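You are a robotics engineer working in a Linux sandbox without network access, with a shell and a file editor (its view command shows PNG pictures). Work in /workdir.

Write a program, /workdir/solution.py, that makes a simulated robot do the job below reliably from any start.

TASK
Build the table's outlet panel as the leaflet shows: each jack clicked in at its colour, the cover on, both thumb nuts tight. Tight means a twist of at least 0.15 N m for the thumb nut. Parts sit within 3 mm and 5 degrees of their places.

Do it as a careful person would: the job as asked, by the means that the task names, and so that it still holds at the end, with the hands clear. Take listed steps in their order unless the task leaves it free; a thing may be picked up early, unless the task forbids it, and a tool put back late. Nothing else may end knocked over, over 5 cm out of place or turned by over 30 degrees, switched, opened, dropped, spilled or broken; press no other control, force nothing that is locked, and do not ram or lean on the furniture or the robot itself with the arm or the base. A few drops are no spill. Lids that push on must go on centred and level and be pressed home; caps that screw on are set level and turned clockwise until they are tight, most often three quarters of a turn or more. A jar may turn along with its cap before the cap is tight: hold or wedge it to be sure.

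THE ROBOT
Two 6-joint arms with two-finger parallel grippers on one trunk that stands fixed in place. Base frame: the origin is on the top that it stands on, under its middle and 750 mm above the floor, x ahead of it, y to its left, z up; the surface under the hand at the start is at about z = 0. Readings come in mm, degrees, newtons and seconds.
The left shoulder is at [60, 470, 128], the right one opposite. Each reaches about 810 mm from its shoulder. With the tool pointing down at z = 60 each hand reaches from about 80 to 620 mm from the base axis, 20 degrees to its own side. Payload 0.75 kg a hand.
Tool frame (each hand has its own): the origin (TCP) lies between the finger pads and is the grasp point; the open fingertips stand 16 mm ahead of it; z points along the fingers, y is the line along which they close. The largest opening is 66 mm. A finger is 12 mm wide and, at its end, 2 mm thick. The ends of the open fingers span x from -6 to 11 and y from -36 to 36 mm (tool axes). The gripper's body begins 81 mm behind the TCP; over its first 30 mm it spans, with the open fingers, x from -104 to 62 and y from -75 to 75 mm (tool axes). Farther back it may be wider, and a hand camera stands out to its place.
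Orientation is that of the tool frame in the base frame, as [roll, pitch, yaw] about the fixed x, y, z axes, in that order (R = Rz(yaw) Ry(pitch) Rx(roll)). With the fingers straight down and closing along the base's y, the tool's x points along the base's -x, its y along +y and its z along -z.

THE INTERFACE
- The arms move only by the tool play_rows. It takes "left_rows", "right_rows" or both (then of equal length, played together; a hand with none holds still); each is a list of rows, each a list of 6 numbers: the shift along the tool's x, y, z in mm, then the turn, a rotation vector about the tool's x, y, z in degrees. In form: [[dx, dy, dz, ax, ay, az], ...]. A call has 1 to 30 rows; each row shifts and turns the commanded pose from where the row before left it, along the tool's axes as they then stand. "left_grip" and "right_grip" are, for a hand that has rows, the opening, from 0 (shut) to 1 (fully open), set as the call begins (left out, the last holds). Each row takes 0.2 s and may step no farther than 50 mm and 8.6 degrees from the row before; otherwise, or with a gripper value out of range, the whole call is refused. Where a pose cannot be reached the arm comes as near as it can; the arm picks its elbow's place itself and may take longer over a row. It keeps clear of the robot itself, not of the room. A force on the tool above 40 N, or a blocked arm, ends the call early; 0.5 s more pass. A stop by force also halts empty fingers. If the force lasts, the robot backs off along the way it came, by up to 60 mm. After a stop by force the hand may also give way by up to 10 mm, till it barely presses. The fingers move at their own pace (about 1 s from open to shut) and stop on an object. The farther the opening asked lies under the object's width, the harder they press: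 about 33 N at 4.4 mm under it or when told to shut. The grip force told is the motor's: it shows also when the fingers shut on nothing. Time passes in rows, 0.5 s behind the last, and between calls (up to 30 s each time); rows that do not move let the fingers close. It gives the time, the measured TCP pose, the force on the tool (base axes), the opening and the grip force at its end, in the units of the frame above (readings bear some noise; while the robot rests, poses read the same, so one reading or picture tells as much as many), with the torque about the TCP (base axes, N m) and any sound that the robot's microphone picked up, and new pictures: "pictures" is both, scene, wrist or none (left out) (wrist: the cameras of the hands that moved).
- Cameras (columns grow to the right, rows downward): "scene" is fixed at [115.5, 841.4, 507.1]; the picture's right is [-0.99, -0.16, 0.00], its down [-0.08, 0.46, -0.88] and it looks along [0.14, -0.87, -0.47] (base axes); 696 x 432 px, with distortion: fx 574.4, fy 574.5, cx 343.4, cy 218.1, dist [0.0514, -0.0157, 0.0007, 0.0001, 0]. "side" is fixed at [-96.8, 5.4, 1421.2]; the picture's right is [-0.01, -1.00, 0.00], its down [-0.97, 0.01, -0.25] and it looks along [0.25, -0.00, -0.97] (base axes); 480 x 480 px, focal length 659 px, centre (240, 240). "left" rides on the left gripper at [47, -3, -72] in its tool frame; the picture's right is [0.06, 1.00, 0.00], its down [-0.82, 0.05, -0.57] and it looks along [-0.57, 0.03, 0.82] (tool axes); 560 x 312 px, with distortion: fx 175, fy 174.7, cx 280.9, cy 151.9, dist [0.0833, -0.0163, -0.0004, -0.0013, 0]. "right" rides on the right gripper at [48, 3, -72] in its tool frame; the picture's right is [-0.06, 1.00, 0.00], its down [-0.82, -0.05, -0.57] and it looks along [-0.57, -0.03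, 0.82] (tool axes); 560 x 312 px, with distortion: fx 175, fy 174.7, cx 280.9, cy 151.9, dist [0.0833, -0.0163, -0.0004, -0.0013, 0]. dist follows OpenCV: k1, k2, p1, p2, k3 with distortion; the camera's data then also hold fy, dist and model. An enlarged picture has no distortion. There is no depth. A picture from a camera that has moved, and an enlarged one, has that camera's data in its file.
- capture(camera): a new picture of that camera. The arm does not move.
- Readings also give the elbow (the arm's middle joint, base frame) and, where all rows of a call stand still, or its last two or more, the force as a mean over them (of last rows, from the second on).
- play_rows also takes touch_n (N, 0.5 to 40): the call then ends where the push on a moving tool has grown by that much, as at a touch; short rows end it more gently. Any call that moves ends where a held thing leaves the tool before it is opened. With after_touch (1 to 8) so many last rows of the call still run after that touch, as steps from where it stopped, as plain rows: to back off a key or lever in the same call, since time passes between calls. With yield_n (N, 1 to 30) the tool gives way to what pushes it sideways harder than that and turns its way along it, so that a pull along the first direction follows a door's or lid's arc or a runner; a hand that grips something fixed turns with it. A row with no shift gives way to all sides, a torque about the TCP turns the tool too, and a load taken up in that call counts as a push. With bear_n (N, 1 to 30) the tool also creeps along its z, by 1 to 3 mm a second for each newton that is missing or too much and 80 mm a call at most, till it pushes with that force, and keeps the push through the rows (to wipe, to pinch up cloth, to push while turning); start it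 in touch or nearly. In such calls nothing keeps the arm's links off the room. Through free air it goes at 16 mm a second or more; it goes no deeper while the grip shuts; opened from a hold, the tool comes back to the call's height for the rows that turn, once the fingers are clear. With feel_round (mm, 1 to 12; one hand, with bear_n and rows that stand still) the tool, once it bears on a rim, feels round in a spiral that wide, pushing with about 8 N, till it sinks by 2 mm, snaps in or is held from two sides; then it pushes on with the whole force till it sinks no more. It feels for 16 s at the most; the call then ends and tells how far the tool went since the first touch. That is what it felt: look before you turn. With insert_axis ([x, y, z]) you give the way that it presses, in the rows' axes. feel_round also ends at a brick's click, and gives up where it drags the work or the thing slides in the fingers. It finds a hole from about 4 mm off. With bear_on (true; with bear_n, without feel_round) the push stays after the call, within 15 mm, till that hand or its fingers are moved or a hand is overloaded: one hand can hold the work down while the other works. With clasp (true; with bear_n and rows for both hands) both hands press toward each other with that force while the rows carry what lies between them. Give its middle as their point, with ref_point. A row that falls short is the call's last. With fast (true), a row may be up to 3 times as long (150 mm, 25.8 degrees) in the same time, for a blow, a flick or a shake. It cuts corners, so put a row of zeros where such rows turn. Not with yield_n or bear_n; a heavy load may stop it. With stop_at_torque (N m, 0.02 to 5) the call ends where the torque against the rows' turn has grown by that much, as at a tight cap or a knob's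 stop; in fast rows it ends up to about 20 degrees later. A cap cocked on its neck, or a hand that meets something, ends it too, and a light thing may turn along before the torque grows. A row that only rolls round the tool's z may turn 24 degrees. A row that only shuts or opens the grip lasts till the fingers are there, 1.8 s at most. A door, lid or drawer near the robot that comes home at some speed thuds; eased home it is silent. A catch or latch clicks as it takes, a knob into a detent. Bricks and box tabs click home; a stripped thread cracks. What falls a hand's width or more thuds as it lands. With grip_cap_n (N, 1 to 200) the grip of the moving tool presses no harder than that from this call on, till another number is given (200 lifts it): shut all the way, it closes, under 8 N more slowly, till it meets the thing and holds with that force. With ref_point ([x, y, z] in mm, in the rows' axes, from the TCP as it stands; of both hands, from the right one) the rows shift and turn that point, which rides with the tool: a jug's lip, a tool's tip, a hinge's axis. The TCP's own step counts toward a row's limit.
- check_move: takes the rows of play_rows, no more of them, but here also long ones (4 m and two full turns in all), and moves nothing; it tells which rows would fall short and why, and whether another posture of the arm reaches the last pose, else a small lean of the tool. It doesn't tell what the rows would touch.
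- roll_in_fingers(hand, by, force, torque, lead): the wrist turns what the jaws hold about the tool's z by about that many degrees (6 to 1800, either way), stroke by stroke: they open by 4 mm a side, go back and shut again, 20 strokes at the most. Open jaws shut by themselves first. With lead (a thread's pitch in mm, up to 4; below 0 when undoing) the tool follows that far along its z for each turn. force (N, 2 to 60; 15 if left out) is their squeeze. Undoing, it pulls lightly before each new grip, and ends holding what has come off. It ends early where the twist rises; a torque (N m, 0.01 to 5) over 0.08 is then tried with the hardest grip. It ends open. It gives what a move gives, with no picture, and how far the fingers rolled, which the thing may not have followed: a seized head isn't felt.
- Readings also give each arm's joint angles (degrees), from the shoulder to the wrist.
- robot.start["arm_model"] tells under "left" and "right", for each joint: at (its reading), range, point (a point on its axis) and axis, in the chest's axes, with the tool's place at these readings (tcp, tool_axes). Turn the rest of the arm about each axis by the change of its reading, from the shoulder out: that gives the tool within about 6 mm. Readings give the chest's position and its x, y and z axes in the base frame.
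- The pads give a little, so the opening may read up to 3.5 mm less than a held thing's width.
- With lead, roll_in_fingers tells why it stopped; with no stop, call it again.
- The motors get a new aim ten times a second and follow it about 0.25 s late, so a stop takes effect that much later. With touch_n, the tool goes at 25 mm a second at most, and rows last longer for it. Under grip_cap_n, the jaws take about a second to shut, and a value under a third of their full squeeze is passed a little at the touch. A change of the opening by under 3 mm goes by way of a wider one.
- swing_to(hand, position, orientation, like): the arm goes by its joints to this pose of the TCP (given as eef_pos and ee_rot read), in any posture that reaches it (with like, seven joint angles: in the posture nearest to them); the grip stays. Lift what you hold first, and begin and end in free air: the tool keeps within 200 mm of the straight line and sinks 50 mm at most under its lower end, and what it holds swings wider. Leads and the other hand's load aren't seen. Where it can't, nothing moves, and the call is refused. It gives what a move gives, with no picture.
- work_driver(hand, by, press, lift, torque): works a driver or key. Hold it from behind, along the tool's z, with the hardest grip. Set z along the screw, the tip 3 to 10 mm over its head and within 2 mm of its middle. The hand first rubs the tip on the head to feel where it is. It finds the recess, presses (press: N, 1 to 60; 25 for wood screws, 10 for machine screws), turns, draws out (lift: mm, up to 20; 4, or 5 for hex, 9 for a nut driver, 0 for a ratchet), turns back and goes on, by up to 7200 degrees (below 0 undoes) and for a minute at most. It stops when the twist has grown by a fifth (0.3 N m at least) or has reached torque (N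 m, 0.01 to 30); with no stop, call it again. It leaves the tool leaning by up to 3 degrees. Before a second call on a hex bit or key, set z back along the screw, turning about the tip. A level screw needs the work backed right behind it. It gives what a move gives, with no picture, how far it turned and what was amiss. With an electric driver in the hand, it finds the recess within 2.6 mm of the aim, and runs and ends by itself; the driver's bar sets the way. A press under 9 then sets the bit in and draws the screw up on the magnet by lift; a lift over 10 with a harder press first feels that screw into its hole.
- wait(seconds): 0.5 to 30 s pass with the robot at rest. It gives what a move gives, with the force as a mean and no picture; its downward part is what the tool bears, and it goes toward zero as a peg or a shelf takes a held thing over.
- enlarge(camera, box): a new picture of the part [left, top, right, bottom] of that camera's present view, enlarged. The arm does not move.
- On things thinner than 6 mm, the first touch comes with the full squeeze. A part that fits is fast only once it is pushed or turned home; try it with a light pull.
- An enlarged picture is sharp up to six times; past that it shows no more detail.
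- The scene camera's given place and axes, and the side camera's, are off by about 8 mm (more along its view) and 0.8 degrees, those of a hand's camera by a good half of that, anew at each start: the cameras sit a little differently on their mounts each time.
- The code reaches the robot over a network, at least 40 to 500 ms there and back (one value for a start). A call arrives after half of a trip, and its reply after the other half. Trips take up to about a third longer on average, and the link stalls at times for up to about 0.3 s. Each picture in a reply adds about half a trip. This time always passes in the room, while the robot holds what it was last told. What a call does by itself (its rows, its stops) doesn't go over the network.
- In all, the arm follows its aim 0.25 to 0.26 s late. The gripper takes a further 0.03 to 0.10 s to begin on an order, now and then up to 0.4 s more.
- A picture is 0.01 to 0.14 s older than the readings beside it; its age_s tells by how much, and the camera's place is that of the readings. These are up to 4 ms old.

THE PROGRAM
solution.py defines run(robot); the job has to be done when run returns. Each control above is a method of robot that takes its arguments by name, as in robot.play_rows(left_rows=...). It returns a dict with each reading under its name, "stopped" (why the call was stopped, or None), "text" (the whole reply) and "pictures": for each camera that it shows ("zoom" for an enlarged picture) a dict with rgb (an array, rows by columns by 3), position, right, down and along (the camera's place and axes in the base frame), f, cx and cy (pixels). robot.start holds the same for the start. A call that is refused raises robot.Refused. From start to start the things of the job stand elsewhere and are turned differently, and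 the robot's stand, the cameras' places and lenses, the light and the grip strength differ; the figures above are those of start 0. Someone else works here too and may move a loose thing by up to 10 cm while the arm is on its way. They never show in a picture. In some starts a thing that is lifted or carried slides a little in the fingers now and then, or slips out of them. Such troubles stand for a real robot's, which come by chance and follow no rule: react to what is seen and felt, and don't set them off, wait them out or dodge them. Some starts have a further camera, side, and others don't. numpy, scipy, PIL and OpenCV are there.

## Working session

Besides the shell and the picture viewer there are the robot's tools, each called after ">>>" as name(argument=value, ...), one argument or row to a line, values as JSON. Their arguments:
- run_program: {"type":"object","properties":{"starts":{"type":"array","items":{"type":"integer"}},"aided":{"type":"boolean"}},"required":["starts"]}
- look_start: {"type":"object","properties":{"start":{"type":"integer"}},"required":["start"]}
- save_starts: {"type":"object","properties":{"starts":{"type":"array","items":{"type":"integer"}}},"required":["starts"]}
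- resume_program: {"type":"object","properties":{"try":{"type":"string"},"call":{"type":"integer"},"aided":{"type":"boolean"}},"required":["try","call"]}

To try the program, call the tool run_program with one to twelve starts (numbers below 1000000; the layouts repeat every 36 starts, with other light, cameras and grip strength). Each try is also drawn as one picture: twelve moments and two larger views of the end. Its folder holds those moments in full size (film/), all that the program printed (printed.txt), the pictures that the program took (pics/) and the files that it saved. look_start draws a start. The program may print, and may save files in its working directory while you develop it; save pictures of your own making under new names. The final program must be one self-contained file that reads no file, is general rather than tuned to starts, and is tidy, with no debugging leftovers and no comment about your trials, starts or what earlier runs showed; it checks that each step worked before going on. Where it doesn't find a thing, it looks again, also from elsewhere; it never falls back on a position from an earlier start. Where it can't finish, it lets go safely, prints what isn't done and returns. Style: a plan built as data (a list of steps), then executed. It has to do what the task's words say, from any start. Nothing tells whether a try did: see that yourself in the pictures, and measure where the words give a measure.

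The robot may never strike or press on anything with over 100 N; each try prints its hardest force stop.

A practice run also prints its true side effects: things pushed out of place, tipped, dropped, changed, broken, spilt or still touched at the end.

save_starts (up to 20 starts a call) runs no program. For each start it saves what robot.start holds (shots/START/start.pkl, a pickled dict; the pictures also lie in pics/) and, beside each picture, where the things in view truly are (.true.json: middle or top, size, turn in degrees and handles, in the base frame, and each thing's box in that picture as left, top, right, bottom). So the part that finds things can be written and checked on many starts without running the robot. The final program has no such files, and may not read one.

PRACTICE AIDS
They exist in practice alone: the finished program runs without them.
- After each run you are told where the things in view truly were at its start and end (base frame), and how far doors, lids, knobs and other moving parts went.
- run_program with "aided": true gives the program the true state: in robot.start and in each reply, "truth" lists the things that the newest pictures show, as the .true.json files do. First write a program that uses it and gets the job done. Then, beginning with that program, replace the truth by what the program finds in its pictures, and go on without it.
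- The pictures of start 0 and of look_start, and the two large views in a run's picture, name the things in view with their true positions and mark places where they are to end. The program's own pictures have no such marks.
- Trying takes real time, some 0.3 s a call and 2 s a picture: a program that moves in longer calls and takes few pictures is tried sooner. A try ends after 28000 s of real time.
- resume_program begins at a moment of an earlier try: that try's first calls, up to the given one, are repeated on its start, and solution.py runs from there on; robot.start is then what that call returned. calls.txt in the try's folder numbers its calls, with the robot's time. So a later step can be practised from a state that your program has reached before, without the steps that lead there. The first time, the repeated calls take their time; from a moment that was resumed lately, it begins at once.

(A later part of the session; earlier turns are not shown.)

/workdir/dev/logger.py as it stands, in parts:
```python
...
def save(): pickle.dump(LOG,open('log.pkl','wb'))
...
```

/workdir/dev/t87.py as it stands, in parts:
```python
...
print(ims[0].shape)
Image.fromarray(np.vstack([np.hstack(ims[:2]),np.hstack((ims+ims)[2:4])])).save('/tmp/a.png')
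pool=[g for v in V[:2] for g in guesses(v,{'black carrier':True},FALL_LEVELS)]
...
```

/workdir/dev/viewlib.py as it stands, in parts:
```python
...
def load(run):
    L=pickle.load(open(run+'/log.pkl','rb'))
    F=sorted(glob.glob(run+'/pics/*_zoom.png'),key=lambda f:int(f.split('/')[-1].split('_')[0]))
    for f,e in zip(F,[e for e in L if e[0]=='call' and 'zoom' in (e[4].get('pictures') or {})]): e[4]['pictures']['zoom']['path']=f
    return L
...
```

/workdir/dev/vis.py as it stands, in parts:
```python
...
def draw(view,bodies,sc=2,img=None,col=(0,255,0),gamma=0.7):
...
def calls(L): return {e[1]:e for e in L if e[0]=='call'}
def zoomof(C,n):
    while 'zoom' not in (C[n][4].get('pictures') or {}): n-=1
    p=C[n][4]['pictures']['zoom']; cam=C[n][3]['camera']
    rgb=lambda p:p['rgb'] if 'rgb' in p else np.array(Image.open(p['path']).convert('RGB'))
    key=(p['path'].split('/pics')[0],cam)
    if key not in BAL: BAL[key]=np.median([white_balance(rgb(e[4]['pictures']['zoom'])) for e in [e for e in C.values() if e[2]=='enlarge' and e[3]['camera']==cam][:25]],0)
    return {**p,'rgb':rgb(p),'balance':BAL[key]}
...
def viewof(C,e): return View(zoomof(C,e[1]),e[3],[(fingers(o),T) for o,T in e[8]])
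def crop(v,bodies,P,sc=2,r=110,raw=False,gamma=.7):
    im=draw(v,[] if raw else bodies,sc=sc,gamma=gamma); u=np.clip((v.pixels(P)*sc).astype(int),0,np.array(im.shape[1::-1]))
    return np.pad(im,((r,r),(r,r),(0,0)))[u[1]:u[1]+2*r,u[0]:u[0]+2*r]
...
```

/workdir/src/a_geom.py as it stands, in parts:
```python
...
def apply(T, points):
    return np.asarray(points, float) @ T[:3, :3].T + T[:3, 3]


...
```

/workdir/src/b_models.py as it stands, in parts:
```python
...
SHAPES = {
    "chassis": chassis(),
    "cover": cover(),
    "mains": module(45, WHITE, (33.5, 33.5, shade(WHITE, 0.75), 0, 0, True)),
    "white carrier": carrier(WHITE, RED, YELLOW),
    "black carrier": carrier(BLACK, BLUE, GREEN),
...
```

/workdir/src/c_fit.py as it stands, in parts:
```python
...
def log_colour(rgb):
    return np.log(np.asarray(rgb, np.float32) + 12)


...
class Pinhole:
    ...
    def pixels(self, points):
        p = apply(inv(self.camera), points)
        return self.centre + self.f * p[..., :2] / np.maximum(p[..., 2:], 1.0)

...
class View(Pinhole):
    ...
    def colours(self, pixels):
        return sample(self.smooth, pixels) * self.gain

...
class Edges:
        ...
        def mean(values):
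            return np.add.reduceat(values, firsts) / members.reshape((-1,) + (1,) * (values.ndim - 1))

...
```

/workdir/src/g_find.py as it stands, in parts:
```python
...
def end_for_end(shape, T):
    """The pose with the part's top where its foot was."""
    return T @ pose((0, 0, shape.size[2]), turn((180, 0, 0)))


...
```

```bash
cd /workdir; for s in 7 12; do echo == $s; grep -E " (ROUTE|ENDS|TROUBLE|DROPPED|cand|state) " runs/026_start$s/notes.txt | awk '$3=="state" && $4=="cal"{c=1} {print}' | cut -c1-150 | sed -n '/ROUTE/,$p' | head -48; done
```

```text
== 7
135 222 ROUTE end block right -5 41.8 4 True [ 349.  -236.2] lean 0 0 
162 305 state 13
162 305 ROUTE end block right 0 41.8 2 False [150.   0.] lean 0 0 
268 386 ROUTE end block right 0 41.8 2 False [150.   0.] lean 0 0 
373 467 ROUTE end block right 0 41.8 2 False [150.   0.] lean 0 0 
478 549 ROUTE end block right 0 41.8 2 False [150.   0.] lean 0 0 
581 627 ROUTE end block right 0 41.8 2 False [150.   0.] lean 0 0 
686 710 ROUTE end block right 0 41.8 2 False [150.   0.] lean 0 0 
791 793 ROUTE end block right 0 41.8 2 False [150.   0.] lean 0 0 
807 838 TROUBLE the end block could not be brought within reach
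903 892 ROUTE end block right 0 41.8 2 False [150.   0.] lean 0 0 
1006 976 ROUTE end block right 0 41.8 -3 False [150.   0.] lean 0 0 
1111 1057 ROUTE end block right 0 41.8 2 False [150.   0.] lean 0 0 
1216 1140 ROUTE end block right 0 41.8 3 False [150.   0.] lean 0 0 
1319 1221 ROUTE end block right 0 29.8 2 False [150.   0.] lean 0 0 
1424 1304 ROUTE end block right 0 41.8 -2 False [150.   0.] lean 0 0 
1529 1388 ROUTE end block right 0 41.8 -3 False [150.   0.] lean 0 0 
1547 1434 TROUBLE the end block could not be brought within reach
1643 1486 ROUTE end block right -10 29.8 -2 False [150.   0.] lean 0 0 
1647 1508 TROUBLE the end block is not where it was expected
1667 1541 cand end block [88.  45.6 15.5] 0.88 0.88 0 False
1679 1558 ROUTE end block left -20 41.8 28 True [327.9 100.1] lean 0 0 
1708 1614 state 14
1708 1614 ROUTE cover right 0 51.0 5 True [338.8 -68.3] lean 0 0 
1742 1677 state 15
1742 1677 ROUTE nut right 0 24.1 6 True [ 349.4 -236.2] lean 0 0 
1766 1719 DROPPED 16 [346.0, -263.4, 115.8]
1766 1719 TROUBLE the right arm was stopped: the thing left the tool (injected)
1781 1767 cand nut [ 349.9 -265.2   10.5] 0.36 0.36 178 True
1793 1828 cand nut [ 325.7 -397.2   27.8] 0.63 0.67 6 True
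1894 2005 cand nut [ 321.7 -392.4   27.1] 0.68 0.64 3 True
1904 2021 ROUTE nut right -6 24.1 12 True [ 350.1 -235.6] lean 6 0 
2064 2412 state 16
2089 2414 ROUTE nut right 0 24.1 6 False [170.   0.] lean 0 0 
2093 2434 TROUBLE the nut is not where it was expected
2221 2672 cand nut [ 113.8 -263.3   28.1] 0.38 0.40 178 True
2221 2672 TROUBLE the nut was not found
2322 2903 cand nut [246.6 455.2   9.8] 0.37 0.39 2 True
2326 2924 cand nut [ 115.3 -259.2   28. ] 0.36 0.36 0 False
2326 2924 TROUBLE the nut was not found
2454 3187 cand nut [ 114.  -263.2   28.4] 0.40 0.39 1 True
2454 3187 TROUBLE the nut was not found
2556 3416 cand nut [ 118.5 -260.1   29.2] 0.38 0.38 1 True
2556 3416 TROUBLE the nut was not found
2684 3669 cand nut [ 115.2 -259.9   29.9] 0.39 0.38 180 False
2684 3669 TROUBLE the nut was not found
2786 3935 cand nut [ 115.8 -257.5   30.9] 0.37 0.39 176 True
2792 3971 cand nut [251.7 455.6  10. ] 0.39 0.38 0 False
== 12
243 309 ROUTE mains left 0 42.0 4 True [402.9  62.4] lean 0 0 
269 360 state 1
330 372 ROUTE mains left 0 45.0 3 False [170.   0.] lean 0 0 
345 400 DROPPED 2 [164.8, -0.2, 106.1]
345 400 TROUBLE the left arm was stopped: the thing left the tool (injected)
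364 424 cand mains [187.3  42.7  18.6] 0.78 0.78 0 False
416 456 ROUTE mains left -15 42.0 17 True [404.3  14.5] lean 0 0 
441 508 state 2
475 514 ROUTE white carrier right -15 42.0 25 True [ 402.6 -114.5] lean 0 0 
502 563 state 7
502 563 ROUTE yellow jack right 0 17.0 3 True [ 405.6 -125.9] lean 0 0 
517 588 DROPPED 10 [394.9, -203.2, 117.7]
517 588 TROUBLE the right arm was stopped: the thing left the tool (injected)
532 638 cand yellow jack [ 323.6 -226.3   16.5] 0.80 0.81 87 True
534 664 ENDS yellow jack 0 [np.float32(-0.005503182), np.float32(-0.005503182)] 93.8 93.7
534 664 ROUTE yellow jack right -13 17.0 22 False [223.  -0.] lean 93 90 
560 740 ENDS yellow jack 1 [np.float32(0.048056815), np.float32(0.048056815)] 89.4 71.6
623 753 ROUTE yellow jack left -50 17.0 20 False [210.   0.] lean 90 0 
649 826 cand yellow jack [212.3  -2.   15.4] 0.91 0.91 0 False
805 855 ROUTE yellow jack left 0 17.0 -3 False [170.   0.] lean 0 0 
958 911 ROUTE yellow jack left 0 15.0 -1 False [170.   0.] lean 0 0 
962 945 TROUBLE the yellow jack is not where it was expected
984 986 cand yellow jack [152.8  -0.2  10.1] 0.94 0.85 90 False
989 1008 ENDS yellow jack 0 [np.float32(0.086376056), np.float32(0.086376056)] 63.6 77.4
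1020 1017 ROUTE yellow jack right 0 17.0 5 False [223.  -0.] lean 90 90 
1041 1080 ENDS yellow jack 0 [np.float32(0.5804076), np.float32(0.5804076)] 86.8 87.8
1099 1090 ROUTE yellow jack right -50 17.0 33 False [210.   0.] lean 90 0 
1127 1164 cand yellow jack [212.1   3.1  15. ] 0.91 0.91 0 False
1227 1191 ROUTE yellow jack right -5 17.0 -5 True [ 406.2 -125. ] lean 0 0 
1255 1250 state 10
1318 1259 ROUTE end block right 0 29.8 2 False [170.   0.] lean 0 0 
1379 1298 ROUTE end block right 0 41.8 2 True [ 402.7 -230.3] lean 0 0 
1521 1507 TROUBLE the end block does not go in
1585 1536 ROUTE end block right 0 41.8 2 True [ 403.3 -230.3] lean 0 0 
1616 1589 state 13
1685 1601 ROUTE end block right 0 29.8 2 False [170.   0.] lean 0 0 
1698 1630 DROPPED 14 [228.0, -253.0, 110.1]
1698 1630 TROUBLE the right arm was stopped: the thing left the tool (injected)
1717 1681 cand end block [ 281.6 -303.4   13. ] 0.41 0.41 12 True
1719 1704 cand end block [ 269.3 -201.5   38.9] 0.38 0.47 98 True
1721 1728 cand end block [ 337.9 -235.8   18.5] 0.39 0.38 84 True
1728 1752 cand end block [ 177.1 -319.6   16.8] 0.81 0.81 0 False
1792 1775 ROUTE end block right 0 41.8 -3 False [170.   0.] lean 0 0 
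1909 1829 ROUTE end block right 0 41.8 1 False [170.   0.] lean 0 0 
2024 1877 ROUTE end block right 0 41.8 -3 False [170.   0.] lean 0 0 
2141 1925 ROUTE end block right 0 29.8 -3 False [170.   0.] lean 0 0 
2252 1979 ROUTE end block right 0 41.8 -3 False [170.   0.] lean 0 0 
2371 2032 ROUTE end block right 0 41.8 -3 False [170.   0.] lean 0 0 
```

```bash
cd /workdir/dev; cat > t89.py <<'E'
import sys,pickle,collections,re
for s in sys.argv[2:]:
    L=pickle.load(open('/workdir/runs/%s_start%s/log.pkl'%(sys.argv[1],s),'rb')); c=collections.Counter()
    for e in L:
        if e[0]=='call' and e[2]=='check_move': c[re.sub(r'[-\d.]+','#',e[4]['text'])[:260]]+=1
        elif e[0]=='call' and 'out of reach' in e[4].get('text',''): c['PLAY '+re.sub(r'[-\d.]+','#',[l for l in e[4]['text'].split('\n') if 'out of reach' in l][0])[:260]]+=1
    print(s,[(k,sum(1 for e in L if e[0]=='call' and e[2]==k)) for k in('check_move','play_rows','enlarge')])
    for k,v in c.most_common(6): print('  ',v,k)
E
python3 t89.py 026 7 13 6
```

```text
7 [('check_move', 1382), ('play_rows', 1028), ('enlarge', 543)]
   807 every row is in reach
   489 left hand would fall short: row #, #, #, #, # (row #: the arm would meet the other arm; short by # mm and # degrees; no clear posture reaches the last pose from here; it does with the tool turned by [#, #, #] degrees about the base axes)
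   46 left hand would fall short: row #, #, #, #, # (row #: the arm would meet the other arm; short by # mm and # degrees; no clear posture reaches the last pose from here)
   33 left hand would fall short: row #, #, #, #, # (row #: the arm would meet the other arm; short by # mm and # degrees; another posture of the arm reaches the last pose)
   3 left hand would fall short: row #, # (row #: the arm would meet the other arm; short by # mm and # degrees; another posture of the arm reaches the last pose)
   2 left hand would fall short: row #, #, #, # (row #: the arm would meet the other arm; short by # mm and # degrees; no clear posture reaches the last pose from here; it does with the tool turned by [#, #, #] degrees about the base axes)
13 [('check_move', 1347), ('play_rows', 561), ('enlarge', 187)]
   744 every row is in reach
   282 right hand would fall short: row #, #, #, #, # (row #: the arm would meet the other arm; short by # mm and # degrees; no clear posture reaches the last pose from here; it does with the tool turned by [#, #, #] degrees about the base axes)
   142 right hand would fall short: row # (row #: the arm would meet the robot's body; short by # mm and # degrees; no clear posture reaches the last pose from here; it does with the tool turned by [#, #, #] degrees about the base axes)
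   60 left hand would fall short: row #, #, #, #, # (row #: the arm would meet the other arm; short by # mm and # degrees; no clear posture reaches the last pose from here; it does with the tool turned by [#, #, #] degrees about the base axes)
   35 right hand would fall short: row #, #, #, #, #, # (row #: the arm would meet the other arm; short by # mm and # degrees; no clear posture reaches the last pose from here; it does with the tool turned by [#, #, #] degrees about the base axes)
   22 right hand would fall short: row #, #, #, #, # (row #: the arm would meet the other arm; short by # mm and # degrees; no clear posture reaches the last pose from here)
6 [('check_move', 888), ('play_rows', 784), ('enlarge', 293)]
   498 every row is in reach
   219 right hand would fall short: row #, #, #, #, # (row #: the arm would meet the other arm; short by # mm and # degrees; no clear posture reaches the last pose from here; it does with the tool turned by [#, #, #] degrees about the base axes)
   79 right hand would fall short: row #, #, #, #, # (row #: the arm would meet the other arm; short by # mm and # degrees; another posture of the arm reaches the last pose)
   24 right hand would fall short: row #, #, #, #, # (row #: the arm would meet the other arm; short by # mm and # degrees; no clear posture reaches the last pose from here)
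   18 left hand would fall short: row #, #, #, #, # (row #: the arm would meet the other arm; short by # mm and # degrees; no clear posture reaches the last pose from here; it does with the tool turned by [#, #, #] degrees about the base axes)
   6 right hand would fall short: row #, #, #, # (row #: the arm would meet the other arm; short by # mm and # degrees; another posture of the arm reaches the last pose)
```

```bash
cd /workdir; cat > dev/ev.sh <<'E'
#!/bin/bash
# ev.sh run start from to
awk -v a=$3 -v b=$4 '$1>=a && $1<=b' /workdir/runs/$1_start$2/notes.txt | grep -E " (${5:-ROUTE|ENDS|TROUBLE|DROPPED|cand|state|GAVEUP}) " | sed 's/np.float32//g' | cut -c1-${6:-130}
E
chmod +x dev/ev.sh; dev/ev.sh 026 6 300 1500 | head -50; echo; dev/ev.sh 026 13 1300 9999 | head -40
```

```text
331 536 ROUTE charger left -29 42.0 20 False [170.   0.] lean 89 0 
361 616 cand charger [171.9  -0.6  18.1] 0.79 0.79 179 False
412 640 ROUTE charger left -30 22.4 15 False [191.7   0. ] lean 179 90 
439 716 ENDS charger 0 [(-0.09989002), (-0.099890016)] 61.8 66.2
499 724 ROUTE charger right -50 22.4 14 False [190.   0.] lean 90 0 
533 830 cand charger [189.5   4.6  19.7] 0.77 0.76 180 False
596 868 ROUTE charger left -30 22.4 16 False [191.7   0. ] lean 180 90 
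607 920 TROUBLE the left arm was stopped: out of reach
677 956 ROUTE charger left -30 22.4 0 False [191.7   0. ] lean 180 90 
690 1014 TROUBLE the left arm was stopped: out of reach
761 1052 ROUTE charger left -30 22.4 12 False [191.7   0. ] lean 180 90 
776 1111 TROUBLE the left arm was stopped: out of reach
846 1146 ROUTE charger left -30 22.4 -1 False [191.7   0. ] lean 179 90 
863 1210 TROUBLE the left arm was stopped: out of reach
933 1246 ROUTE charger left -30 22.4 17 False [191.7   0. ] lean 180 90 
948 1306 TROUBLE the left arm was stopped: out of reach
1017 1342 ROUTE charger left -30 22.4 8 False [191.7   0. ] lean 179 90 
1034 1404 TROUBLE the left arm was stopped: out of reach
1117 1438 ROUTE charger left -10 22.4 -33 False [210.   0.] lean 179 180 
1201 1503 ROUTE charger left -30 22.4 1 False [191.7   0. ] lean 180 90 
1221 1567 ENDS charger 0 [(-0.040994216), (-0.0409942)] 68.4 70.0
1287 1576 ROUTE charger left -10 22.4 -35 False [151.7   0. ] lean 90 90 
1310 1642 ENDS charger 0 [(-0.018198662), (-0.01819866)] 45.7 69.4
1361 1650 ROUTE charger left -10 36.6 -23 False [170.   18.3] lean 90 90 
1385 1715 ENDS charger 0 [(0.03184209), (0.0318421)] 52.1 67.2
1435 1723 ROUTE charger left -1 36.6 -32 False [151.7   0. ] lean 91 90 
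1458 1786 ENDS charger 0 [(-0.0103639895), (-0.010363989)] 46.3 78.5

1307 1288 state 8
1361 1291 ROUTE blue jack right 0 17.0 1 True [ 366.2 -255.2] lean 0 0 
1376 1327 DROPPED 11 [379.9, -491.2, 117.4]
1376 1327 TROUBLE the right arm was stopped: the thing left the tool (injected)
1393 1363 cand blue jack [ 330.6 -532.4   12.7] 0.80 0.75 85 True
1395 1384 ENDS blue jack 0 [(0.31314465), (0.31314465)] 78.2 77.6
1409 1389 ROUTE blue jack right -11 26.0 8 False [156.5 -48.7] lean 92 90 
1419 1441 TROUBLE the fingers did not close on the blue jack
1430 1464 ENDS blue jack 0 [(0.3987538), (0.3987538)] 79.6 75.9
1437 1467 ROUTE blue jack right -6 26.0 4 False [156.5 -48.7] lean 91 90 
1459 1538 ENDS blue jack 0 [(0.13763951), (0.1376395)] 57.3 58.0
1503 1551 ROUTE blue jack right -40 15.0 34 False [170. -40.] lean 90 0 
1531 1634 cand blue jack [172.4 -35.4  15.8] 0.92 0.92 0 False
1612 1658 ROUTE blue jack right -5 15.0 0 True [ 367.  -255.3] lean 0 0 
1634 1708 state 11
1676 1709 ROUTE green jack right -1 17.0 4 True [ 367.9 -276.5] lean 1 0 
1681 1730 TROUBLE the right arm was stopped: out of reach
1733 1751 ROUTE green jack right -1 17.0 -1 True [ 369.  -277.2] lean 1 0 
1736 1768 TROUBLE the right arm was stopped: out of reach
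1788 1789 ROUTE green jack right -6 17.0 0 True [ 369.5 -277.8] lean 1 0 
1791 1806 TROUBLE the right arm was stopped: out of reach
1844 1829 ROUTE green jack right -5 17.0 2 True [ 369.  -276.9] lean 1 0 
1847 1843 TROUBLE the right arm was stopped: out of reach
1899 1864 ROUTE green jack right -1 17.0 -16 True [ 368.8 -277.3] lean 1 0 
1902 1881 TROUBLE the right arm was stopped: out of reach
1954 1902 ROUTE green jack right -6 17.0 -17 True [ 368.8 -277. ] lean 1 0 
1957 1919 TROUBLE the right arm was stopped: out of reach
2009 1938 ROUTE green jack right -5 17.0 -23 True [ 368.9 -276.9] lean 1 0 
2012 1955 TROUBLE the right arm was stopped: out of reach
2065 1978 ROUTE green jack right -5 17.0 25 True [ 368.6 -277.5] lean 1 0 
2068 1992 TROUBLE the right arm was stopped: out of reach
2121 2018 ROUTE green jack right -5 17.0 -34 True [ 369.  -277.1] lean 1 0 
2124 2033 TROUBLE the right arm was stopped: out of reach
2124 2033 GAVEUP the green jack could not be fitted
```

```bash
cd /workdir/dev; cat > t90.py <<'E'
import sys,pickle,numpy as np
np.set_printoptions(suppress=True,precision=1,linewidth=200)
L=pickle.load(open('/workdir/runs/%s/log.pkl'%sys.argv[1],'rb')); C={e[1]:e for e in L if e[0]=='call'}
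for n in map(int,sys.argv[2:]):
    e=C[n]; h='left' if any('left' in k or v=='left' for k,v in e[3].items() if not isinstance(v,list) or True) else 'right'; r=e[4]
    print(n,e[2],h,len(e[3].get(h+'_rows',[])),e[3].get(h+'_grip'),r.get(h+'_eef_pos'),r.get(h+'_ee_rot'),r.get(h+'_opening'),r.get(h+'_joint angles'),[l[:330] for l in r['text'].split('\n') if 'reach' in l or 'stopped' in l])
E
python3 t90.py 026_start13 1678 1679 1680 1681 1734 1735 1736; python3 t90.py 026_start6 604 605 606 607 688 689 690; ./ev.sh 026 13 100 150 cand | grep green
```

```text
1678 swing_to right 0 None [373.4, -247.0, 114.8] [177.9, 5.9, -175.4] 29.3 [36.1, 4.7, 0.0, 106.6, -1.4, 62.7, 31.9] []
1679 play_rows right 23 0.7727272727272727 [63.1, -313.8, 94.6] [-178.1, 0.8, -8.3] 51.6 [88.1, -36.3, 0.0, 147.9, 0.6, 66.4, -83.9] []
1680 enlarge right 0 None None None None None []
1681 play_rows right 8 0.4696969696969697 [64.8, -313.7, 61.1] [-177.7, 0.3, -7.7] 31.3 [88.3, -32.3, 0.0, 152.9, 0.0, 57.2, -84.0] ["right hand out of reach, approached as far as the arm can: row 7 (row 7: the arm would meet the robot's body; short by 3.0 mm and 0.0 degrees)"]
1734 play_rows right 13 0.7727272727272727 [63.8, -313.8, 94.9] [-178.0, 0.3, -7.9] 51.1 [88.7, -36.3, 0.0, 148.0, 0.0, 66.4, -83.4] []
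1735 enlarge right 0 None None None None None []
1736 play_rows right 8 0.4696969696969697 [64.2, -313.6, 62.3] [-178.1, 0.2, -7.3] 31.2 [88.6, -32.1, 0.0, 152.5, -0.1, 57.7, -84.1] ["right hand out of reach, approached as far as the arm can: row 7 (row 7: the arm would meet the robot's body; short by 3.0 mm and 0.0 degrees)"]
604 play_rows left 8 None [202.9, -3.4, 80.5] [-176.1, -32.3, 179.5] 22.2 [61.5, 38.6, 0.0, 66.2, 30.1, 88.7, 57.8] []
605 play_rows left 20 None [197.2, 6.9, 67.9] [179.4, 55.8, -179.4] 22.2 [93.4, 33.8, 0.0, 89.3, -58.3, 75.5, 120.0] []
606 enlarge left 0 None None None None None []
607 play_rows left 8 None [195.2, 6.6, 41.8] [179.5, 55.7, -179.5] 22.2 [93.7, 36.6, 0.0, 90.0, -59.0, 73.6, 123.2] ["left hand out of reach, approached as far as the arm can: row 8 (row 8: the arm would meet the robot's body; short by 5.0 mm and 0.0 degrees)"]
688 play_rows left 25 None [195.1, 5.5, 67.7] [-179.3, 55.7, -178.3] 21.9 [93.7, 33.8, 0.0, 89.2, -58.3, 75.3, 120.7] []
689 enlarge left 0 None None None None None []
690 play_rows left 8 None [193.0, 4.3, 48.1] [-179.9, 55.7, -179.0] 21.9 [93.9, 36.1, 0.0, 89.4, -58.7, 74.2, 122.6] ["left hand out of reach, approached as far as the arm can: row 7 (row 7: the arm would meet the robot's body; short by 6.0 mm and 0.0 degrees)"]
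145 237 cand green jack [  71.  -322.2   15.5] 0.70 0.82 1 False
```

```bash
cd /workdir/dev; ./ev.sh 026 6 200 331; cat > sh.py <<'E'
# sh.py run n n n ... : last zoom picture at or before each call, with the best named fit there
from vis import *
import sys
run=sys.argv[1]; L=load('/workdir/runs/'+run); C=calls(L); ims=[]; raw='raw' in sys.argv
for a in [a for a in sys.argv[2:] if a!='raw']:
    n=int(a)
    while 'zoom' not in (C[n][4].get('pictures') or {}): n-=1
    F=[e for e in L if e[0]=='fit' and e[1]==n and e[2] and e[2]!='chassis']
    if F and not raw:
        e=max(F,key=lambda e:e[5][1]); im=draw(viewof(C,e),[(SHAPES[e[2]],e[5][0])],sc=1)
    else: im=(255*(zoomof(C,n)['rgb']/255.)**.7).astype(np.uint8)
    im=np.ascontiguousarray(im[:312,:560]); cv2.putText(im,str(n),(5,20),0,.6,(255,255,0),2); ims.append(np.pad(im,((0,312-im.shape[0]),(0,560-im.shape[1]),(0,0))))
k=2 if len(ims)<=4 else 3
while len(ims)%k: ims.append(ims[0]*0)
Image.fromarray(np.vstack([np.hstack(ims[i:i+k]) for i in range(0,len(ims),k)])).save('/tmp/a.png')
E
n=$(./ev.sh 026 6 200 331 ENDS | tail -1 | cut -d' ' -f1); python3 sh.py 026_start6 raw $n 361 439 533 1221 1310
```

```text
207 274 state 2
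207 274 ROUTE charger left -10 42.0 11 True [397.5  -4.7] lean 0 0 
222 298 DROPPED 4 [353.7, 24.1, 119.4]
222 298 TROUBLE the left arm was stopped: the thing left the tool (injected)
237 346 cand charger [344.5  58.9  12.9] 0.71 0.79 89 True
239 367 ENDS charger 0 [(0.115945406), (0.11594542)] 74.5 61.4
239 367 ROUTE charger left -4 36.6 13 False [191.7   0. ] lean 94 90 
262 435 TROUBLE the charger is not where it was expected
282 493 cand charger [181.5  90.1   9.3] 0.86 0.78 91 True
287 528 ENDS charger 0 [(0.04745749), (0.047457494)] 85.1 71.2
331 536 ROUTE charger left -29 42.0 20 False [170.   0.] lean 89 0 
```

View /tmp/a.png

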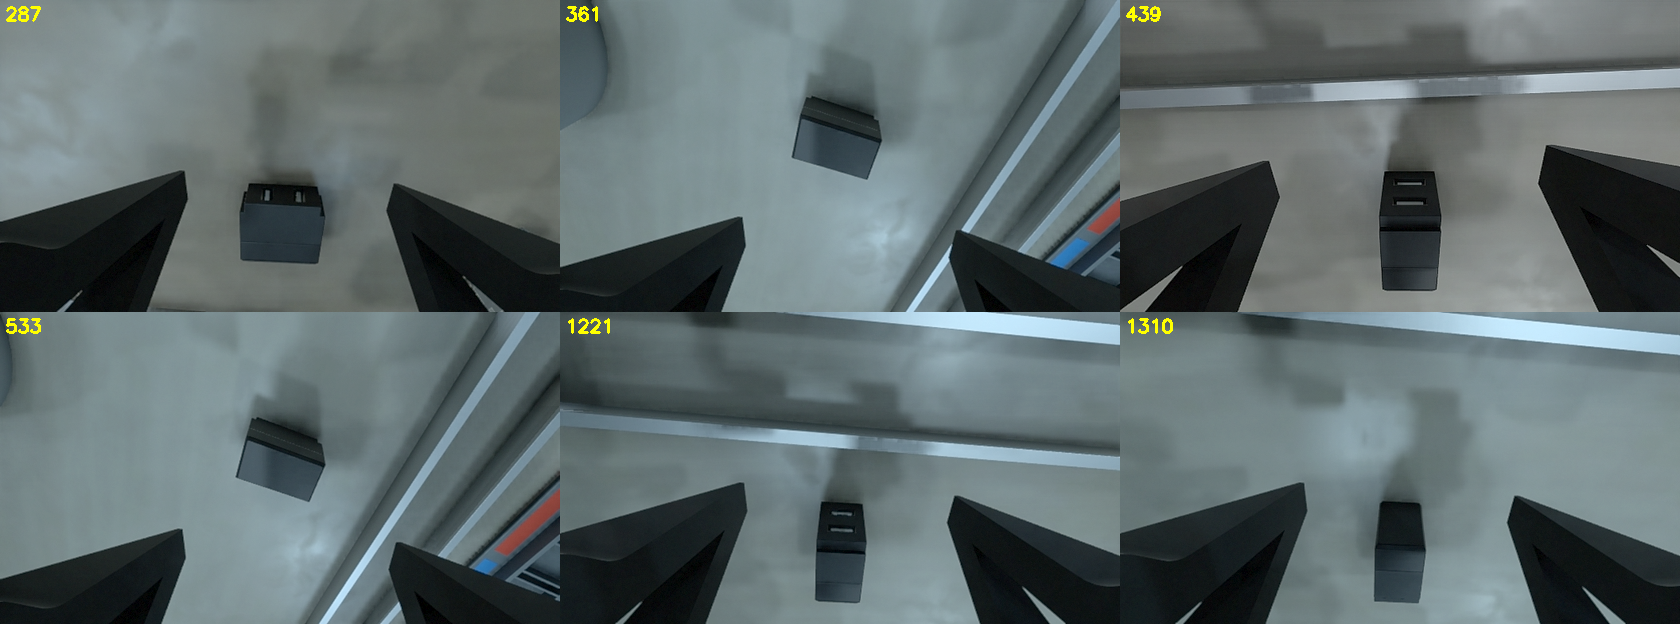

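```bash
cd /workdir/dev; cat > t91.py <<'E'
from vis import *
import sys
def texture(view,shape,T,k=0.4):
    top=shape.size[2]
    grid=np.stack(np.meshgrid(*[np.linspace(-s,s,25) for s in k*np.minimum(shape.size[:2],45)*(1,0.9)],top),-1).reshape(-1,3)
    seen=log_colour(view.colours(view.pixels(apply(T,grid))))
    A=np.c_[grid[:,:2],np.ones(len(grid))]; r=seen-A@np.linalg.lstsq(A,seen,rcond=None)[0]
    return float(np.sqrt((r**2).mean()))
ims=[]
for d in sorted(glob.glob('/workdir/runs/026_start*')):
    E=[l.split() for l in open(d+'/notes.txt') if ' ENDS ' in l]
    if not E: continue
    L=load(d); C=calls(L); cnt={}
    for w in E:
        n=int(w[0]); F=[e for e in L if e[0]=='fit' and e[1]==n and e[2]][:3]; name=F[0][2]
        cnt[name]=cnt.get(name,0)+1
        if cnt[name]>6: continue
        v=viewof(C,F[0]); sh=SHAPES[name]; T=F[0][5][0]
        if (T[:3,2]@(v.camera[:3,3]-T[:3,3]))<0: T=end_for_end(sh,T)
        im=np.ascontiguousarray(crop(v,[],apply(T,(0,0,sh.size[2]*.7)),sc=1.5,r=75,raw=True,gamma=.55))
        c=v.pixels(apply(T,(0,0,sh.size[2]*.7)))*1.5
        for x,y in((-1,-1),(1,-1),(1,1),(-1,1)):
            u=v.pixels(apply(T,(x*.4*sh.size[0],y*.36*sh.size[1],sh.size[2])))*1.5-c+75; cv2.circle(im,tuple(u.astype(int)),1,(0,255,0),-1)
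        cv2.putText(im,'%s/%d'%(d.split('start')[1],n),(2,12),0,.42,(255,255,0),1); cv2.putText(im,'%.0f %.0f'%(100*texture(v,sh,T),100*texture(v,sh,T,.33)),(2,145),0,.5,(255,255,0),1); ims.append(im)
k=10
while len(ims)%k: ims.append(ims[0]*0)
Image.fromarray(np.vstack([np.hstack(ims[i:i+k]) for i in range(0,len(ims),k)])).save('/tmp/a.png')
E
python3 t91.py
```

```text
(no output)
```

View /tmp/a.png

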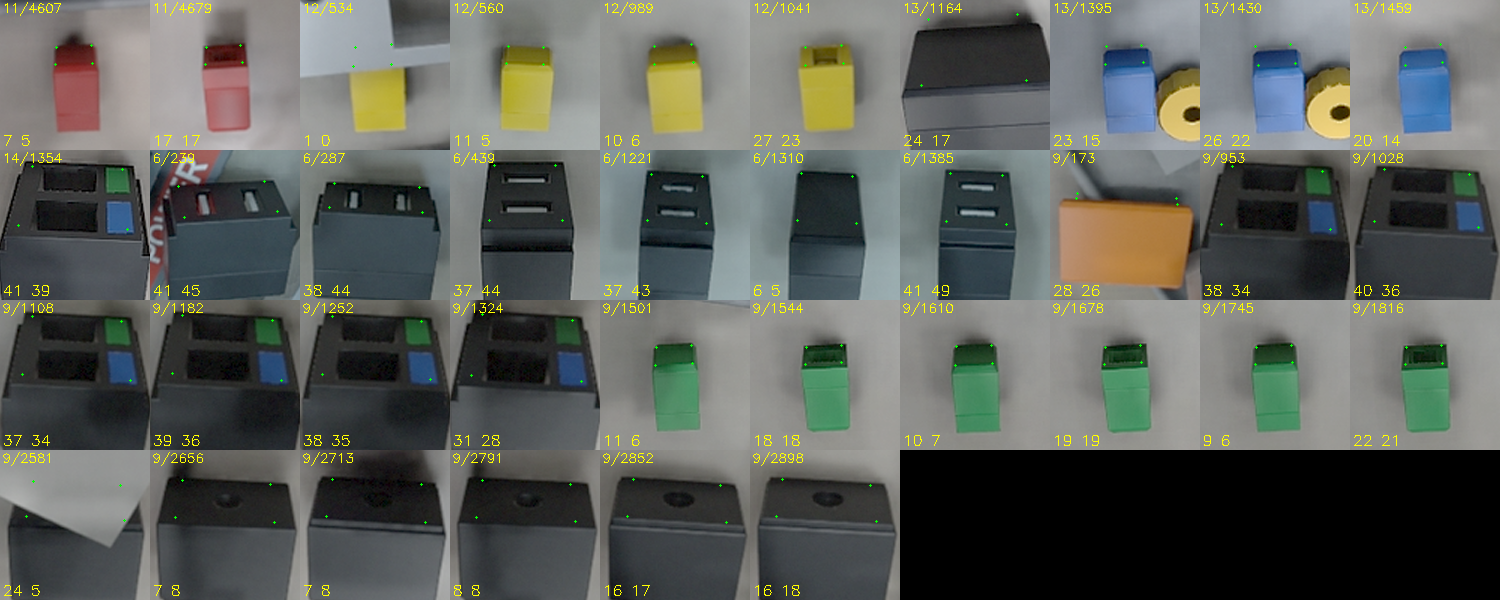

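```bash
cd /workdir/dev; ./ev.sh 026 12 805 962 'ROUTE|set|shut|hold|reloc|TROUBLE|reply' | tail -12; echo; ./ev.sh 026 9 160 4500 | awk '{k=$3$4$5$6$7; if(k!=p) print; p=k}' | head -90
```

```text
805 855 ROUTE yellow jack left 0 17.0 -3 False [170.   0.] lean 0 0 
809 886 reloc yellow jack 0.88 [ 0.5 -0.6 -1.1 -0.1  0.1  0.6]
811 888 reloc yellow jack 0.84 [ 0.6  0.2 -0.6 -0.2 -0.4  0.1]
814 892 shut 16.3 17.0 [ 0.2 -0.9  1.6 -0.1 -0.   0.1]
819 902   hold 0.97 [0. 0. 0. 0. 0. 0.]
820 905 set [-0.1 -0.5  0.5 -0.3 -0.  -0.1]
958 911 ROUTE yellow jack left 0 15.0 -1 False [170.   0.] lean 0 0 
962 945 reloc yellow jack 0.19 [-2.4  5.3 -0.3 -0.2 -0.1 -0.1]
962 945 TROUBLE the yellow jack is not where it was expected

171 283 cand barrier [292.  141.   10.6] 0.79 0.76 79 True
173 287 ENDS barrier 0 [None, None] 77.9 76.2
173 287 ROUTE barrier left -47 41.8 58 False [170. -20.] lean 87 0 
200 364 cand barrier [168.3 -19.6  18.5] 0.85 0.85 2 False
296 400 ROUTE barrier right -17 41.8 43 True [348.5 -83. ] lean 2 0 
319 441 TROUBLE the barrier is not in its seat
328 456 ROUTE barrier right -1 4.0 -3 True [348.6 -83.2] lean 1 0 
366 510 state 0
394 522 ROUTE fuse right -10 22.4 7 False [170.   0.] lean 0 0 
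407 546 DROPPED 3 [141.2, 24.6, 110.1]
407 546 TROUBLE the right arm was stopped: the thing left the tool (injected)
428 570 cand fuse [130.3  23.2  19.3] 0.83 0.83 0 False
461 609 ROUTE fuse right -10 22.4 5 False [170.   0.] lean 0 0 
528 650 ROUTE fuse right 0 42.0 -1 True [350.4 -42.6] lean 0 0 
556 696 state 3
556 696 ROUTE black carrier left -30 42.0 15 False [170.   0.] lean 0 0 
679 753 ROUTE black carrier left 0 42.0 2 False [170.   0.] lean 0 0 
808 823 TROUBLE the left arm was stopped: stopped in row 5 (left hand): the held thing left the tool; the commanded pose is now th
828 876 cand black carrier [177.   13.1  27.2] 0.77 0.74 90 False
845 988 cand black carrier [336.5  27.3  41. ] 0.61 0.64 79 True
950 1146 cand black carrier [176.4  15.4  23.4] 0.82 0.77 92 True
953 1181 ENDS black carrier 0 [(0.9215947), (0.12595268)] 53.5 45.0
1003 1189 ROUTE black carrier left -10 36.6 3 False [170.  -21.7] lean 90 90 
1028 1254 ENDS black carrier 0 [(1.0618211), (0.107789464)] 76.7 60.4
1085 1263 ROUTE black carrier left -1 36.6 -1 False [179.1 -24.2] lean 90 90 
1108 1323 ENDS black carrier 0 [(0.908599), (0.13249326)] 55.1 44.0
1157 1331 ROUTE black carrier left -1 36.6 -2 False [179.1 -24.2] lean 91 90 
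1182 1395 ENDS black carrier 0 [(0.9387711), (0.16921721)] 53.5 41.6
1229 1402 ROUTE black carrier left 0 36.6 3 False [179.1 -24.2] lean 90 90 
1252 1462 ENDS black carrier 0 [(0.9181877), (0.1319973)] 56.2 43.0
1301 1470 ROUTE black carrier left 0 42.0 3 False [151.7 -40. ] lean 90 90 
1324 1539 ENDS black carrier 0 [(0.7643737), (-0.023292035)] 79.1 70.6
1381 1547 ROUTE black carrier left -45 42.0 31 False [150. -20.] lean 90 0 
1410 1648 cand black carrier [151.5 -21.6  15.4] 0.73 0.71 0 False
1419 1690 cand black carrier [150.2 -21.6  15.8] 0.77 0.77 0 False
1459 1722 ROUTE black carrier right 0 42.0 0 True [ 344.1 -182.3] lean 0 0 
1495 1780 state 8
1501 1787 ENDS green jack 1 [(0.029262794), (0.029262785)] 74.2 74.5
1520 1792 ROUTE green jack right -10 26.0 9 False [163.5   8.7] lean 90 90 
1544 1861 ENDS green jack 0 [(0.1053896), (0.10538964)] 81.1 91.1
1586 1870 ROUTE green jack right -10 26.0 10 False [163.5   8.7] lean 90 90 
1610 1940 ENDS green jack 0 [(0.10017319), (0.10017316)] 64.1 72.7
1650 1948 ROUTE green jack right -10 26.0 13 False [163.5   8.7] lean 90 90 
1678 2023 ENDS green jack 0 [(0.104459696), (0.10445973)] 78.7 87.7
1719 2033 ROUTE green jack right -10 26.0 10 False [163.5   8.7] lean 90 90 
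1745 2106 ENDS green jack 0 [(0.13008788), (0.13008788)] 65.1 73.6
1788 2114 ROUTE green jack right -10 26.0 12 False [163.5   8.7] lean 90 90 
1816 2188 ENDS green jack 0 [(0.50061953), (0.50061953)] 84.6 87.0
1855 2197 ROUTE green jack right 0 26.0 6 False [163.5   8.7] lean 90 90 
1880 2267 ENDS green jack 0 [(0.31761855), (0.31761852)] 82.0 91.6
1921 2277 ROUTE green jack right 0 26.0 6 False [163.5   8.7] lean 90 90 
1940 2338 TROUBLE the green jack could not be brought within reach
1955 2357 ENDS green jack 0 [(0.34430343), (0.34430343)] 86.1 86.3
1994 2366 ROUTE green jack right 0 26.0 5 False [163.5   8.7] lean 90 90 
2019 2436 TROUBLE the green jack is not where it was expected
2045 2499 cand green jack [106.4 102.5   9.3] 0.44 0.04 92 True
2048 2503 cand green jack [127.6  84.3  55.6] 0.37 0.03 180 False
2051 2508 cand green jack [166.6  89.8  15.7] 0.37 0.02 177 True
2065 2556 cand green jack [ 58.5 -14.8  17. ] 0.38 0.09 177 True
2069 2566 cand green jack [127.6  84.3  55.6] 0.37 0.06 180 False
2072 2571 cand green jack [166.6  89.8  15.7] 0.37 0.01 176 True
2152 2684 cand green jack [306.8 125.8  17.1] 0.41 0.08 174 True
2155 2692 cand green jack [ 542.5 -602.1   18. ] 0.40 0.10 166 True
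2157 2698 cand green jack [ 468.8 -182.7   16.3] 0.40 0.02 174 True
2157 2698 TROUBLE the green jack was not found
2179 2758 cand green jack [254.5  63.1  15.3] 0.35 0.35 12 True
2193 2817 cand green jack [330.9  90.2  33.7] 0.37 0.37 0 False
2195 2846 cand green jack [228.8  59.   16.2] 0.36 0.05 2 True
2197 2850 cand green jack [330.6  77.4  33.2] 0.36 0.38 6 True
2300 2988 cand green jack [ 577.4 -409.2   11.1] 0.87 0.79 90 False
2302 3006 ENDS green jack 0 [(0.006375226), (0.0063752094)] 69.8 75.5
2302 3006 ROUTE green jack right -45 15.0 14 False [170.   0.] lean 90 0 
2336 3090 cand green jack [168.7   1.2  15.8] 0.87 0.87 0 False
2429 3128 ROUTE green jack right -5 17.0 -6 True [ 346.5 -193.5] lean 0 0 
2454 3176 state 12
2469 3178 ROUTE end block right 0 41.8 2 True [ 341.1 -250.8] lean 0 0 
2511 3240 state 13
2546 3251 ROUTE end block right -20 51.4 -5 False [170.   0.] lean 0 0 SKEW
2577 3322 cand end block [175.4   2.7  15.9] 0.89 0.90 90 False
2581 3350 ENDS end block 0 [(-0.08978879), (-0.08978879)] 48.5 42.9
2633 3358 ROUTE end block left 0 41.8 5 False [114.   0.] lean 90 90 
2656 3425 ENDS end block 0 [(0.060859144), (0.06085915)] 80.2 85.7
2692 3432 ROUTE end block left 0 41.8 5 False [170.   4.] lean 90 90 
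2713 3495 ENDS end block 0 [(0.18850286), (0.18850286)] 69.6 65.3
2768 3504 ROUTE end block left 0 41.8 4 False [114.   0.] lean 90 90 
2791 3568 ENDS end block 0 [(0.090282515), (0.090282485)] 80.1 86.1
2824 3576 ROUTE end block left -20 32.0 21 False [122.   13.9] lean 90 90 
2852 3649 ENDS end block 0 [(0.4455346), (0.4455346)] 63.1 74.8
2873 3656 ROUTE end block left -20 32.0 9 False [122.   13.9] lean 90 90 
2898 3727 ENDS end block 0 [(0.4378194), (0.4378194)] 65.2 81.5
```

```bash
cd /workdir/dev; ./ev.sh 026 9 1994 2019 'ROUTE|set|shut|hold|wide|reloc|TROUBLE|reply'; echo; ./ev.sh 026 9 2898 4500 'ROUTE|ENDS|cand|chassis|panel|TROUBLE' | sed -n '1,30p' ; echo; ./ev.sh 026 10 140 420 'ROUTE|DROPPED|ENDS|cand|reloc|TROUBLE' | sed -n '/DROPPED/,$p' | head -24; echo;  ./ev.sh 026 14 140 620 'ROUTE|DROPPED|ENDS|cand|reloc|TROUBLE' | sed -n '/DROPPED/,$p' | head -16
```

```text
1994 2366 ROUTE green jack right 0 26.0 5 False [163.5   8.7] lean 90 90 
1997 2406 reloc green jack 0.80 [-0.6 -2.3  1.2  0.   0.   0.2]
1999 2409 reloc green jack 0.76 [-0.1  0.6  0.1  0.   0.   0.2]
2002 2413 shut 24.9 26.0 [ 1.1 -0.8  0.8  0.4  0.2  0.1]
2009 2420   wide 0.85 0.84 [-0.2 -0.   0.3  0.2  0.   0.9]
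2009 2420   hold 0.85 [ 0.3 -0.2 -0.  -0.1 -0.4 -0. ]
2010 2422 set [-0.1 -2.1 -0.3 -0.  -0.1  0.2]
2019 2436 reloc green jack 0.10 [ 0.1 -0.1  0.2 -0.  -1.4 -0. ]
2019 2436 TROUBLE the green jack is not where it was expected

2898 3727 ENDS end block 0 [(0.4378194), (0.4378194)] 65.2 81.5
2919 3735 ROUTE end block left -20 32.0 9 False [122.   13.9] lean 90 90 
2938 3796 TROUBLE the end block could not be brought within reach
2948 3810 panel ['0.51'] [ 0.3  0.5 -0.2  0.2 -0.1 -0.2]
2950 3814 panel ['0.58'] [ 0.5  0.7 -0.2 -0.  -0.1 -0.2]
2956 3821 ENDS end block 0 [(0.46652278), (0.46652278)] 66.0 61.0
2977 3829 ROUTE end block right -45 41.8 18 False [150.   0.] lean 90 0 
3007 3904 cand end block [156.1  10.9  16.5] 0.82 0.82 0 False
3047 3935 ROUTE end block left -5 41.8 1 True [356.6  85. ] lean 0 0 
3061 3959   chassis 0.04 [-1.7 -0.6  0.   0.  -0.  -0. ]
3061 3959 TROUBLE the chassis is not where it was
3076 3985 panel ['0.51'] [-0.3  0.1 -0.4  0.2 -0.1 -0.1]
3078 3989 panel ['0.59', '0.60'] [-0.4  0.2 -0.6  0.  -0.1 -0.1]
3129 3998 ROUTE end block right -20 41.8 29 True [357.   85.4] lean 0 0 
3143 4024   chassis 0.16 [ 1.5  4.2  0.  -0.   0.   0.1]
3143 4024 TROUBLE the chassis is not where it was
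3157 4046 panel ['0.51'] [ 0.2 -0.3  0.   0.2 -0.1 -0.1]
3159 4049 panel ['0.60', '0.60'] [ 0.4 -0.1 -0.3  0.  -0.1 -0. ]
3255 4069 ROUTE end block right 0 41.8 -7 False [170.   0.] lean 0 0 
3378 4121 ROUTE end block right -10 41.8 -9 False [170.   0.] lean 0 0 
3443 4164 ROUTE end block right -20 41.8 23 True [357.  85.] lean 0 0 
3457 4188   chassis 0.20 [ 0.3  4.7 -0.2 -0.   0.   0.3]
3457 4188 TROUBLE the chassis is not where it was
3471 4210 panel ['0.52'] [ 0.   0.1 -0.2  0.3 -0.1  0.1]
3473 4213 panel ['0.60', '0.60'] [-0.5  0.  -0.3 -0.  -0.1  0.1]
3567 4233 ROUTE end block right 0 29.8 -17 False [170.   0.] lean 0 0 
3690 4278 ROUTE end block right 0 41.8 -16 False [170.   0.] lean 0 0 
3811 4325 ROUTE end block right -10 29.8 -12 False [170.   0.] lean 0 0 
3878 4363 ROUTE end block right -20 41.8 23 True [356.8  85.5] lean 0 0 
3894 4391   chassis 0.21 [ 4.2 -1.2  1.2  0.  -0.  -0.1]

154 237 DROPPED 1 [331.1, 103.7, 119.8]
154 237 TROUBLE the left arm was stopped: the thing left the tool (injected)
163 250 reloc mains 0.17 [-6.2  0.2  0.5 -0.3  0.   6.9]
169 285 cand mains [279.6 149.7  39.6] 0.62 0.72 94 True
177 353 cand mains [279.3 155.9  37.5] 0.71 0.70 94 True
278 511 cand mains [ 272.1 -179.    40.9] 0.67 0.64 92 True
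281 546 cand mains [446.1 370.7  62.6] 0.62 0.68 97 True
283 577 cand mains [294.6 170.4  41.8] 0.61 0.62 90 False
285 612 reloc mains 0.21 [ 0.6 -4.8  1.1 -1.5  0.4 -0.3]
285 612 TROUBLE the mains is not where it was expected
294 627 reloc mains 0.77 [-0.3 -2.6 -3.9  2.9  0.2  1.7]
296 632 reloc mains 0.23 [ 2.8 -4.7  1.7 -0.9 -1.3 -0.2]
296 632 TROUBLE the mains is not where it was expected
305 646 reloc mains 0.80 [-0.  -2.4  0.5 -0.6 -0.   0.1]
307 652 reloc mains 0.27 [ 2.1  4.8  4.6  7.4 -1.3 -0.7]
307 652 TROUBLE the mains is not where it was expected
316 667 reloc mains 0.80 [-0.   0.6 -0.2 -0.2  0.1 -0.4]
318 672 reloc mains 0.20 [ 3.1 -1.3  3.3  0.  -0.6 -1.2]
318 672 TROUBLE the mains is not where it was expected
327 687 reloc mains 0.72 [ 0.1  0.4  0.1  0.1 -0.1  0.1]
329 692 reloc mains 0.22 [ 1.  -3.8  1.8 -1.1  0.4 -2.3]
329 692 TROUBLE the mains is not where it was expected
338 707 reloc mains 0.73 [ 0.1 -0.9  0.3 -0.4  0.  -0.2]
340 712 reloc mains 0.24 [ 1.8 -4.4 -0.5  0.  -0.3 -1.3]

155 235 DROPPED 6 [138.1, 72.4, 114.0]
155 235 TROUBLE the left arm was stopped: the thing left the tool (injected)
167 257 reloc blank 0.05 [-1.2 -0.2  0.2 -0.  -0.  -1. ]
175 287 cand blank [239.5  87.6  31.6] 0.83 0.78 90 False
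177 322 reloc blank 0.39 [-1.1  5.2 -4.  -0.4 -0.  -0. ]
177 322 TROUBLE the blank is not where it was expected
188 343 reloc blank 0.62 [ 1.8  5.1 -2.  -0.  -0.1  0. ]
190 349 reloc blank 0.33 [-0.4  2.6 -3.4  2.5 -0.  -0. ]
190 349 TROUBLE the blank is not where it was expected
203 371 reloc blank 0.65 [ 1.3  0.7  0.3  0.  -0.2  0. ]
205 376 reloc blank 0.31 [-0.5  1.5 -5.3  2.3 -0.1 -0.1]
205 376 TROUBLE the blank is not where it was expected
216 397 reloc blank 0.83 [ 0.5 -0.1  0.1  0.  -0.4  0. ]
218 403 reloc blank 0.34 [-1.7  0.8 -5.   0.4 -0.   0. ]
218 403 TROUBLE the blank is not where it was expected
229 423 reloc blank 0.83 [ 0.8 -0.   0.1 -0.  -0.5 -0. ]
```

```bash
cd /workdir/dev; python3 sh.py 026_start10 169 294 296 ; cp /tmp/a.png /tmp/a1.png; python3 sh.py 026_start14 175 216 218; cp /tmp/a.png /tmp/a2.png; python3 sh.py 026_start9 raw 3061 3078 2009 2019; python3 - <<'E'
from PIL import Image; import numpy as np
a,b,c=[np.array(Image.open(f)) for f in('/tmp/a1.png','/tmp/a2.png','/tmp/a.png')]
row=lambda x:np.hstack([x[:312],x[312:,:560]])
Image.fromarray(np.vstack([row(a),row(b),np.hstack([c[:312],c[312:,560:]])])).save('/tmp/a.png')
E
python3 t90.py 026_start9 2010 2011 2012 2013 2014 2015 2016 2017 2018 | cut -c1-200
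```

```text
2010 play_rows right 7 None [168.7, 21.8, 19.8] [179.3, -1.9, 149.6] 24.9 [76.9, 35.6, 0.0, 77.5, 1.8, 65.6, 106.5] []
2011 play_rows right 1 None [168.7, 21.9, 19.9] [179.2, -2.0, 149.6] 24.9 [76.9, 35.6, 0.0, 77.5, 1.8, 65.5, 106.5] []
2012 play_rows right 3 0.5003030303030302 [168.7, 21.8, 19.9] [179.2, -1.9, 149.6] 32.9 [76.9, 35.6, 0.0, 77.5, 1.8, 65.6, 106.5] []
2013 play_rows right 8 None [167.9, 21.4, 65.5] [179.7, -2.0, 149.8] 32.9 [76.9, 32.6, 0.0, 73.5, 1.9, 73.0, 106.5] []
2014 check_move left 4 None None None None None ['left hand would fall short: row 3, 4 (row 3: the arm would meet the other arm; short by 92.0 mm and 21.0 degrees; no clear posture reaches the last po
2015 check_move left 4 None None None None None ['left hand would fall short: row 3, 4 (row 3: the arm would meet the other arm; short by 151.0 mm and 13.0 degrees; no clear posture reaches the last p
2016 check_move right 7 None None None None None ['every row is in reach']
2017 play_rows right 30 1.0 [183.6, 54.9, 100.4] [-178.5, 1.6, 12.7] 66.0 [76.0, 39.8, 0.0, 54.1, 2.1, 85.5, -116.9] []
2018 play_rows right 7 1.0 [187.9, 62.6, 80.7] [-177.8, -0.3, 60.5] 66.0 [75.7, 42.3, 0.0, 53.3, 2.1, 83.5, -165.1] []
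```

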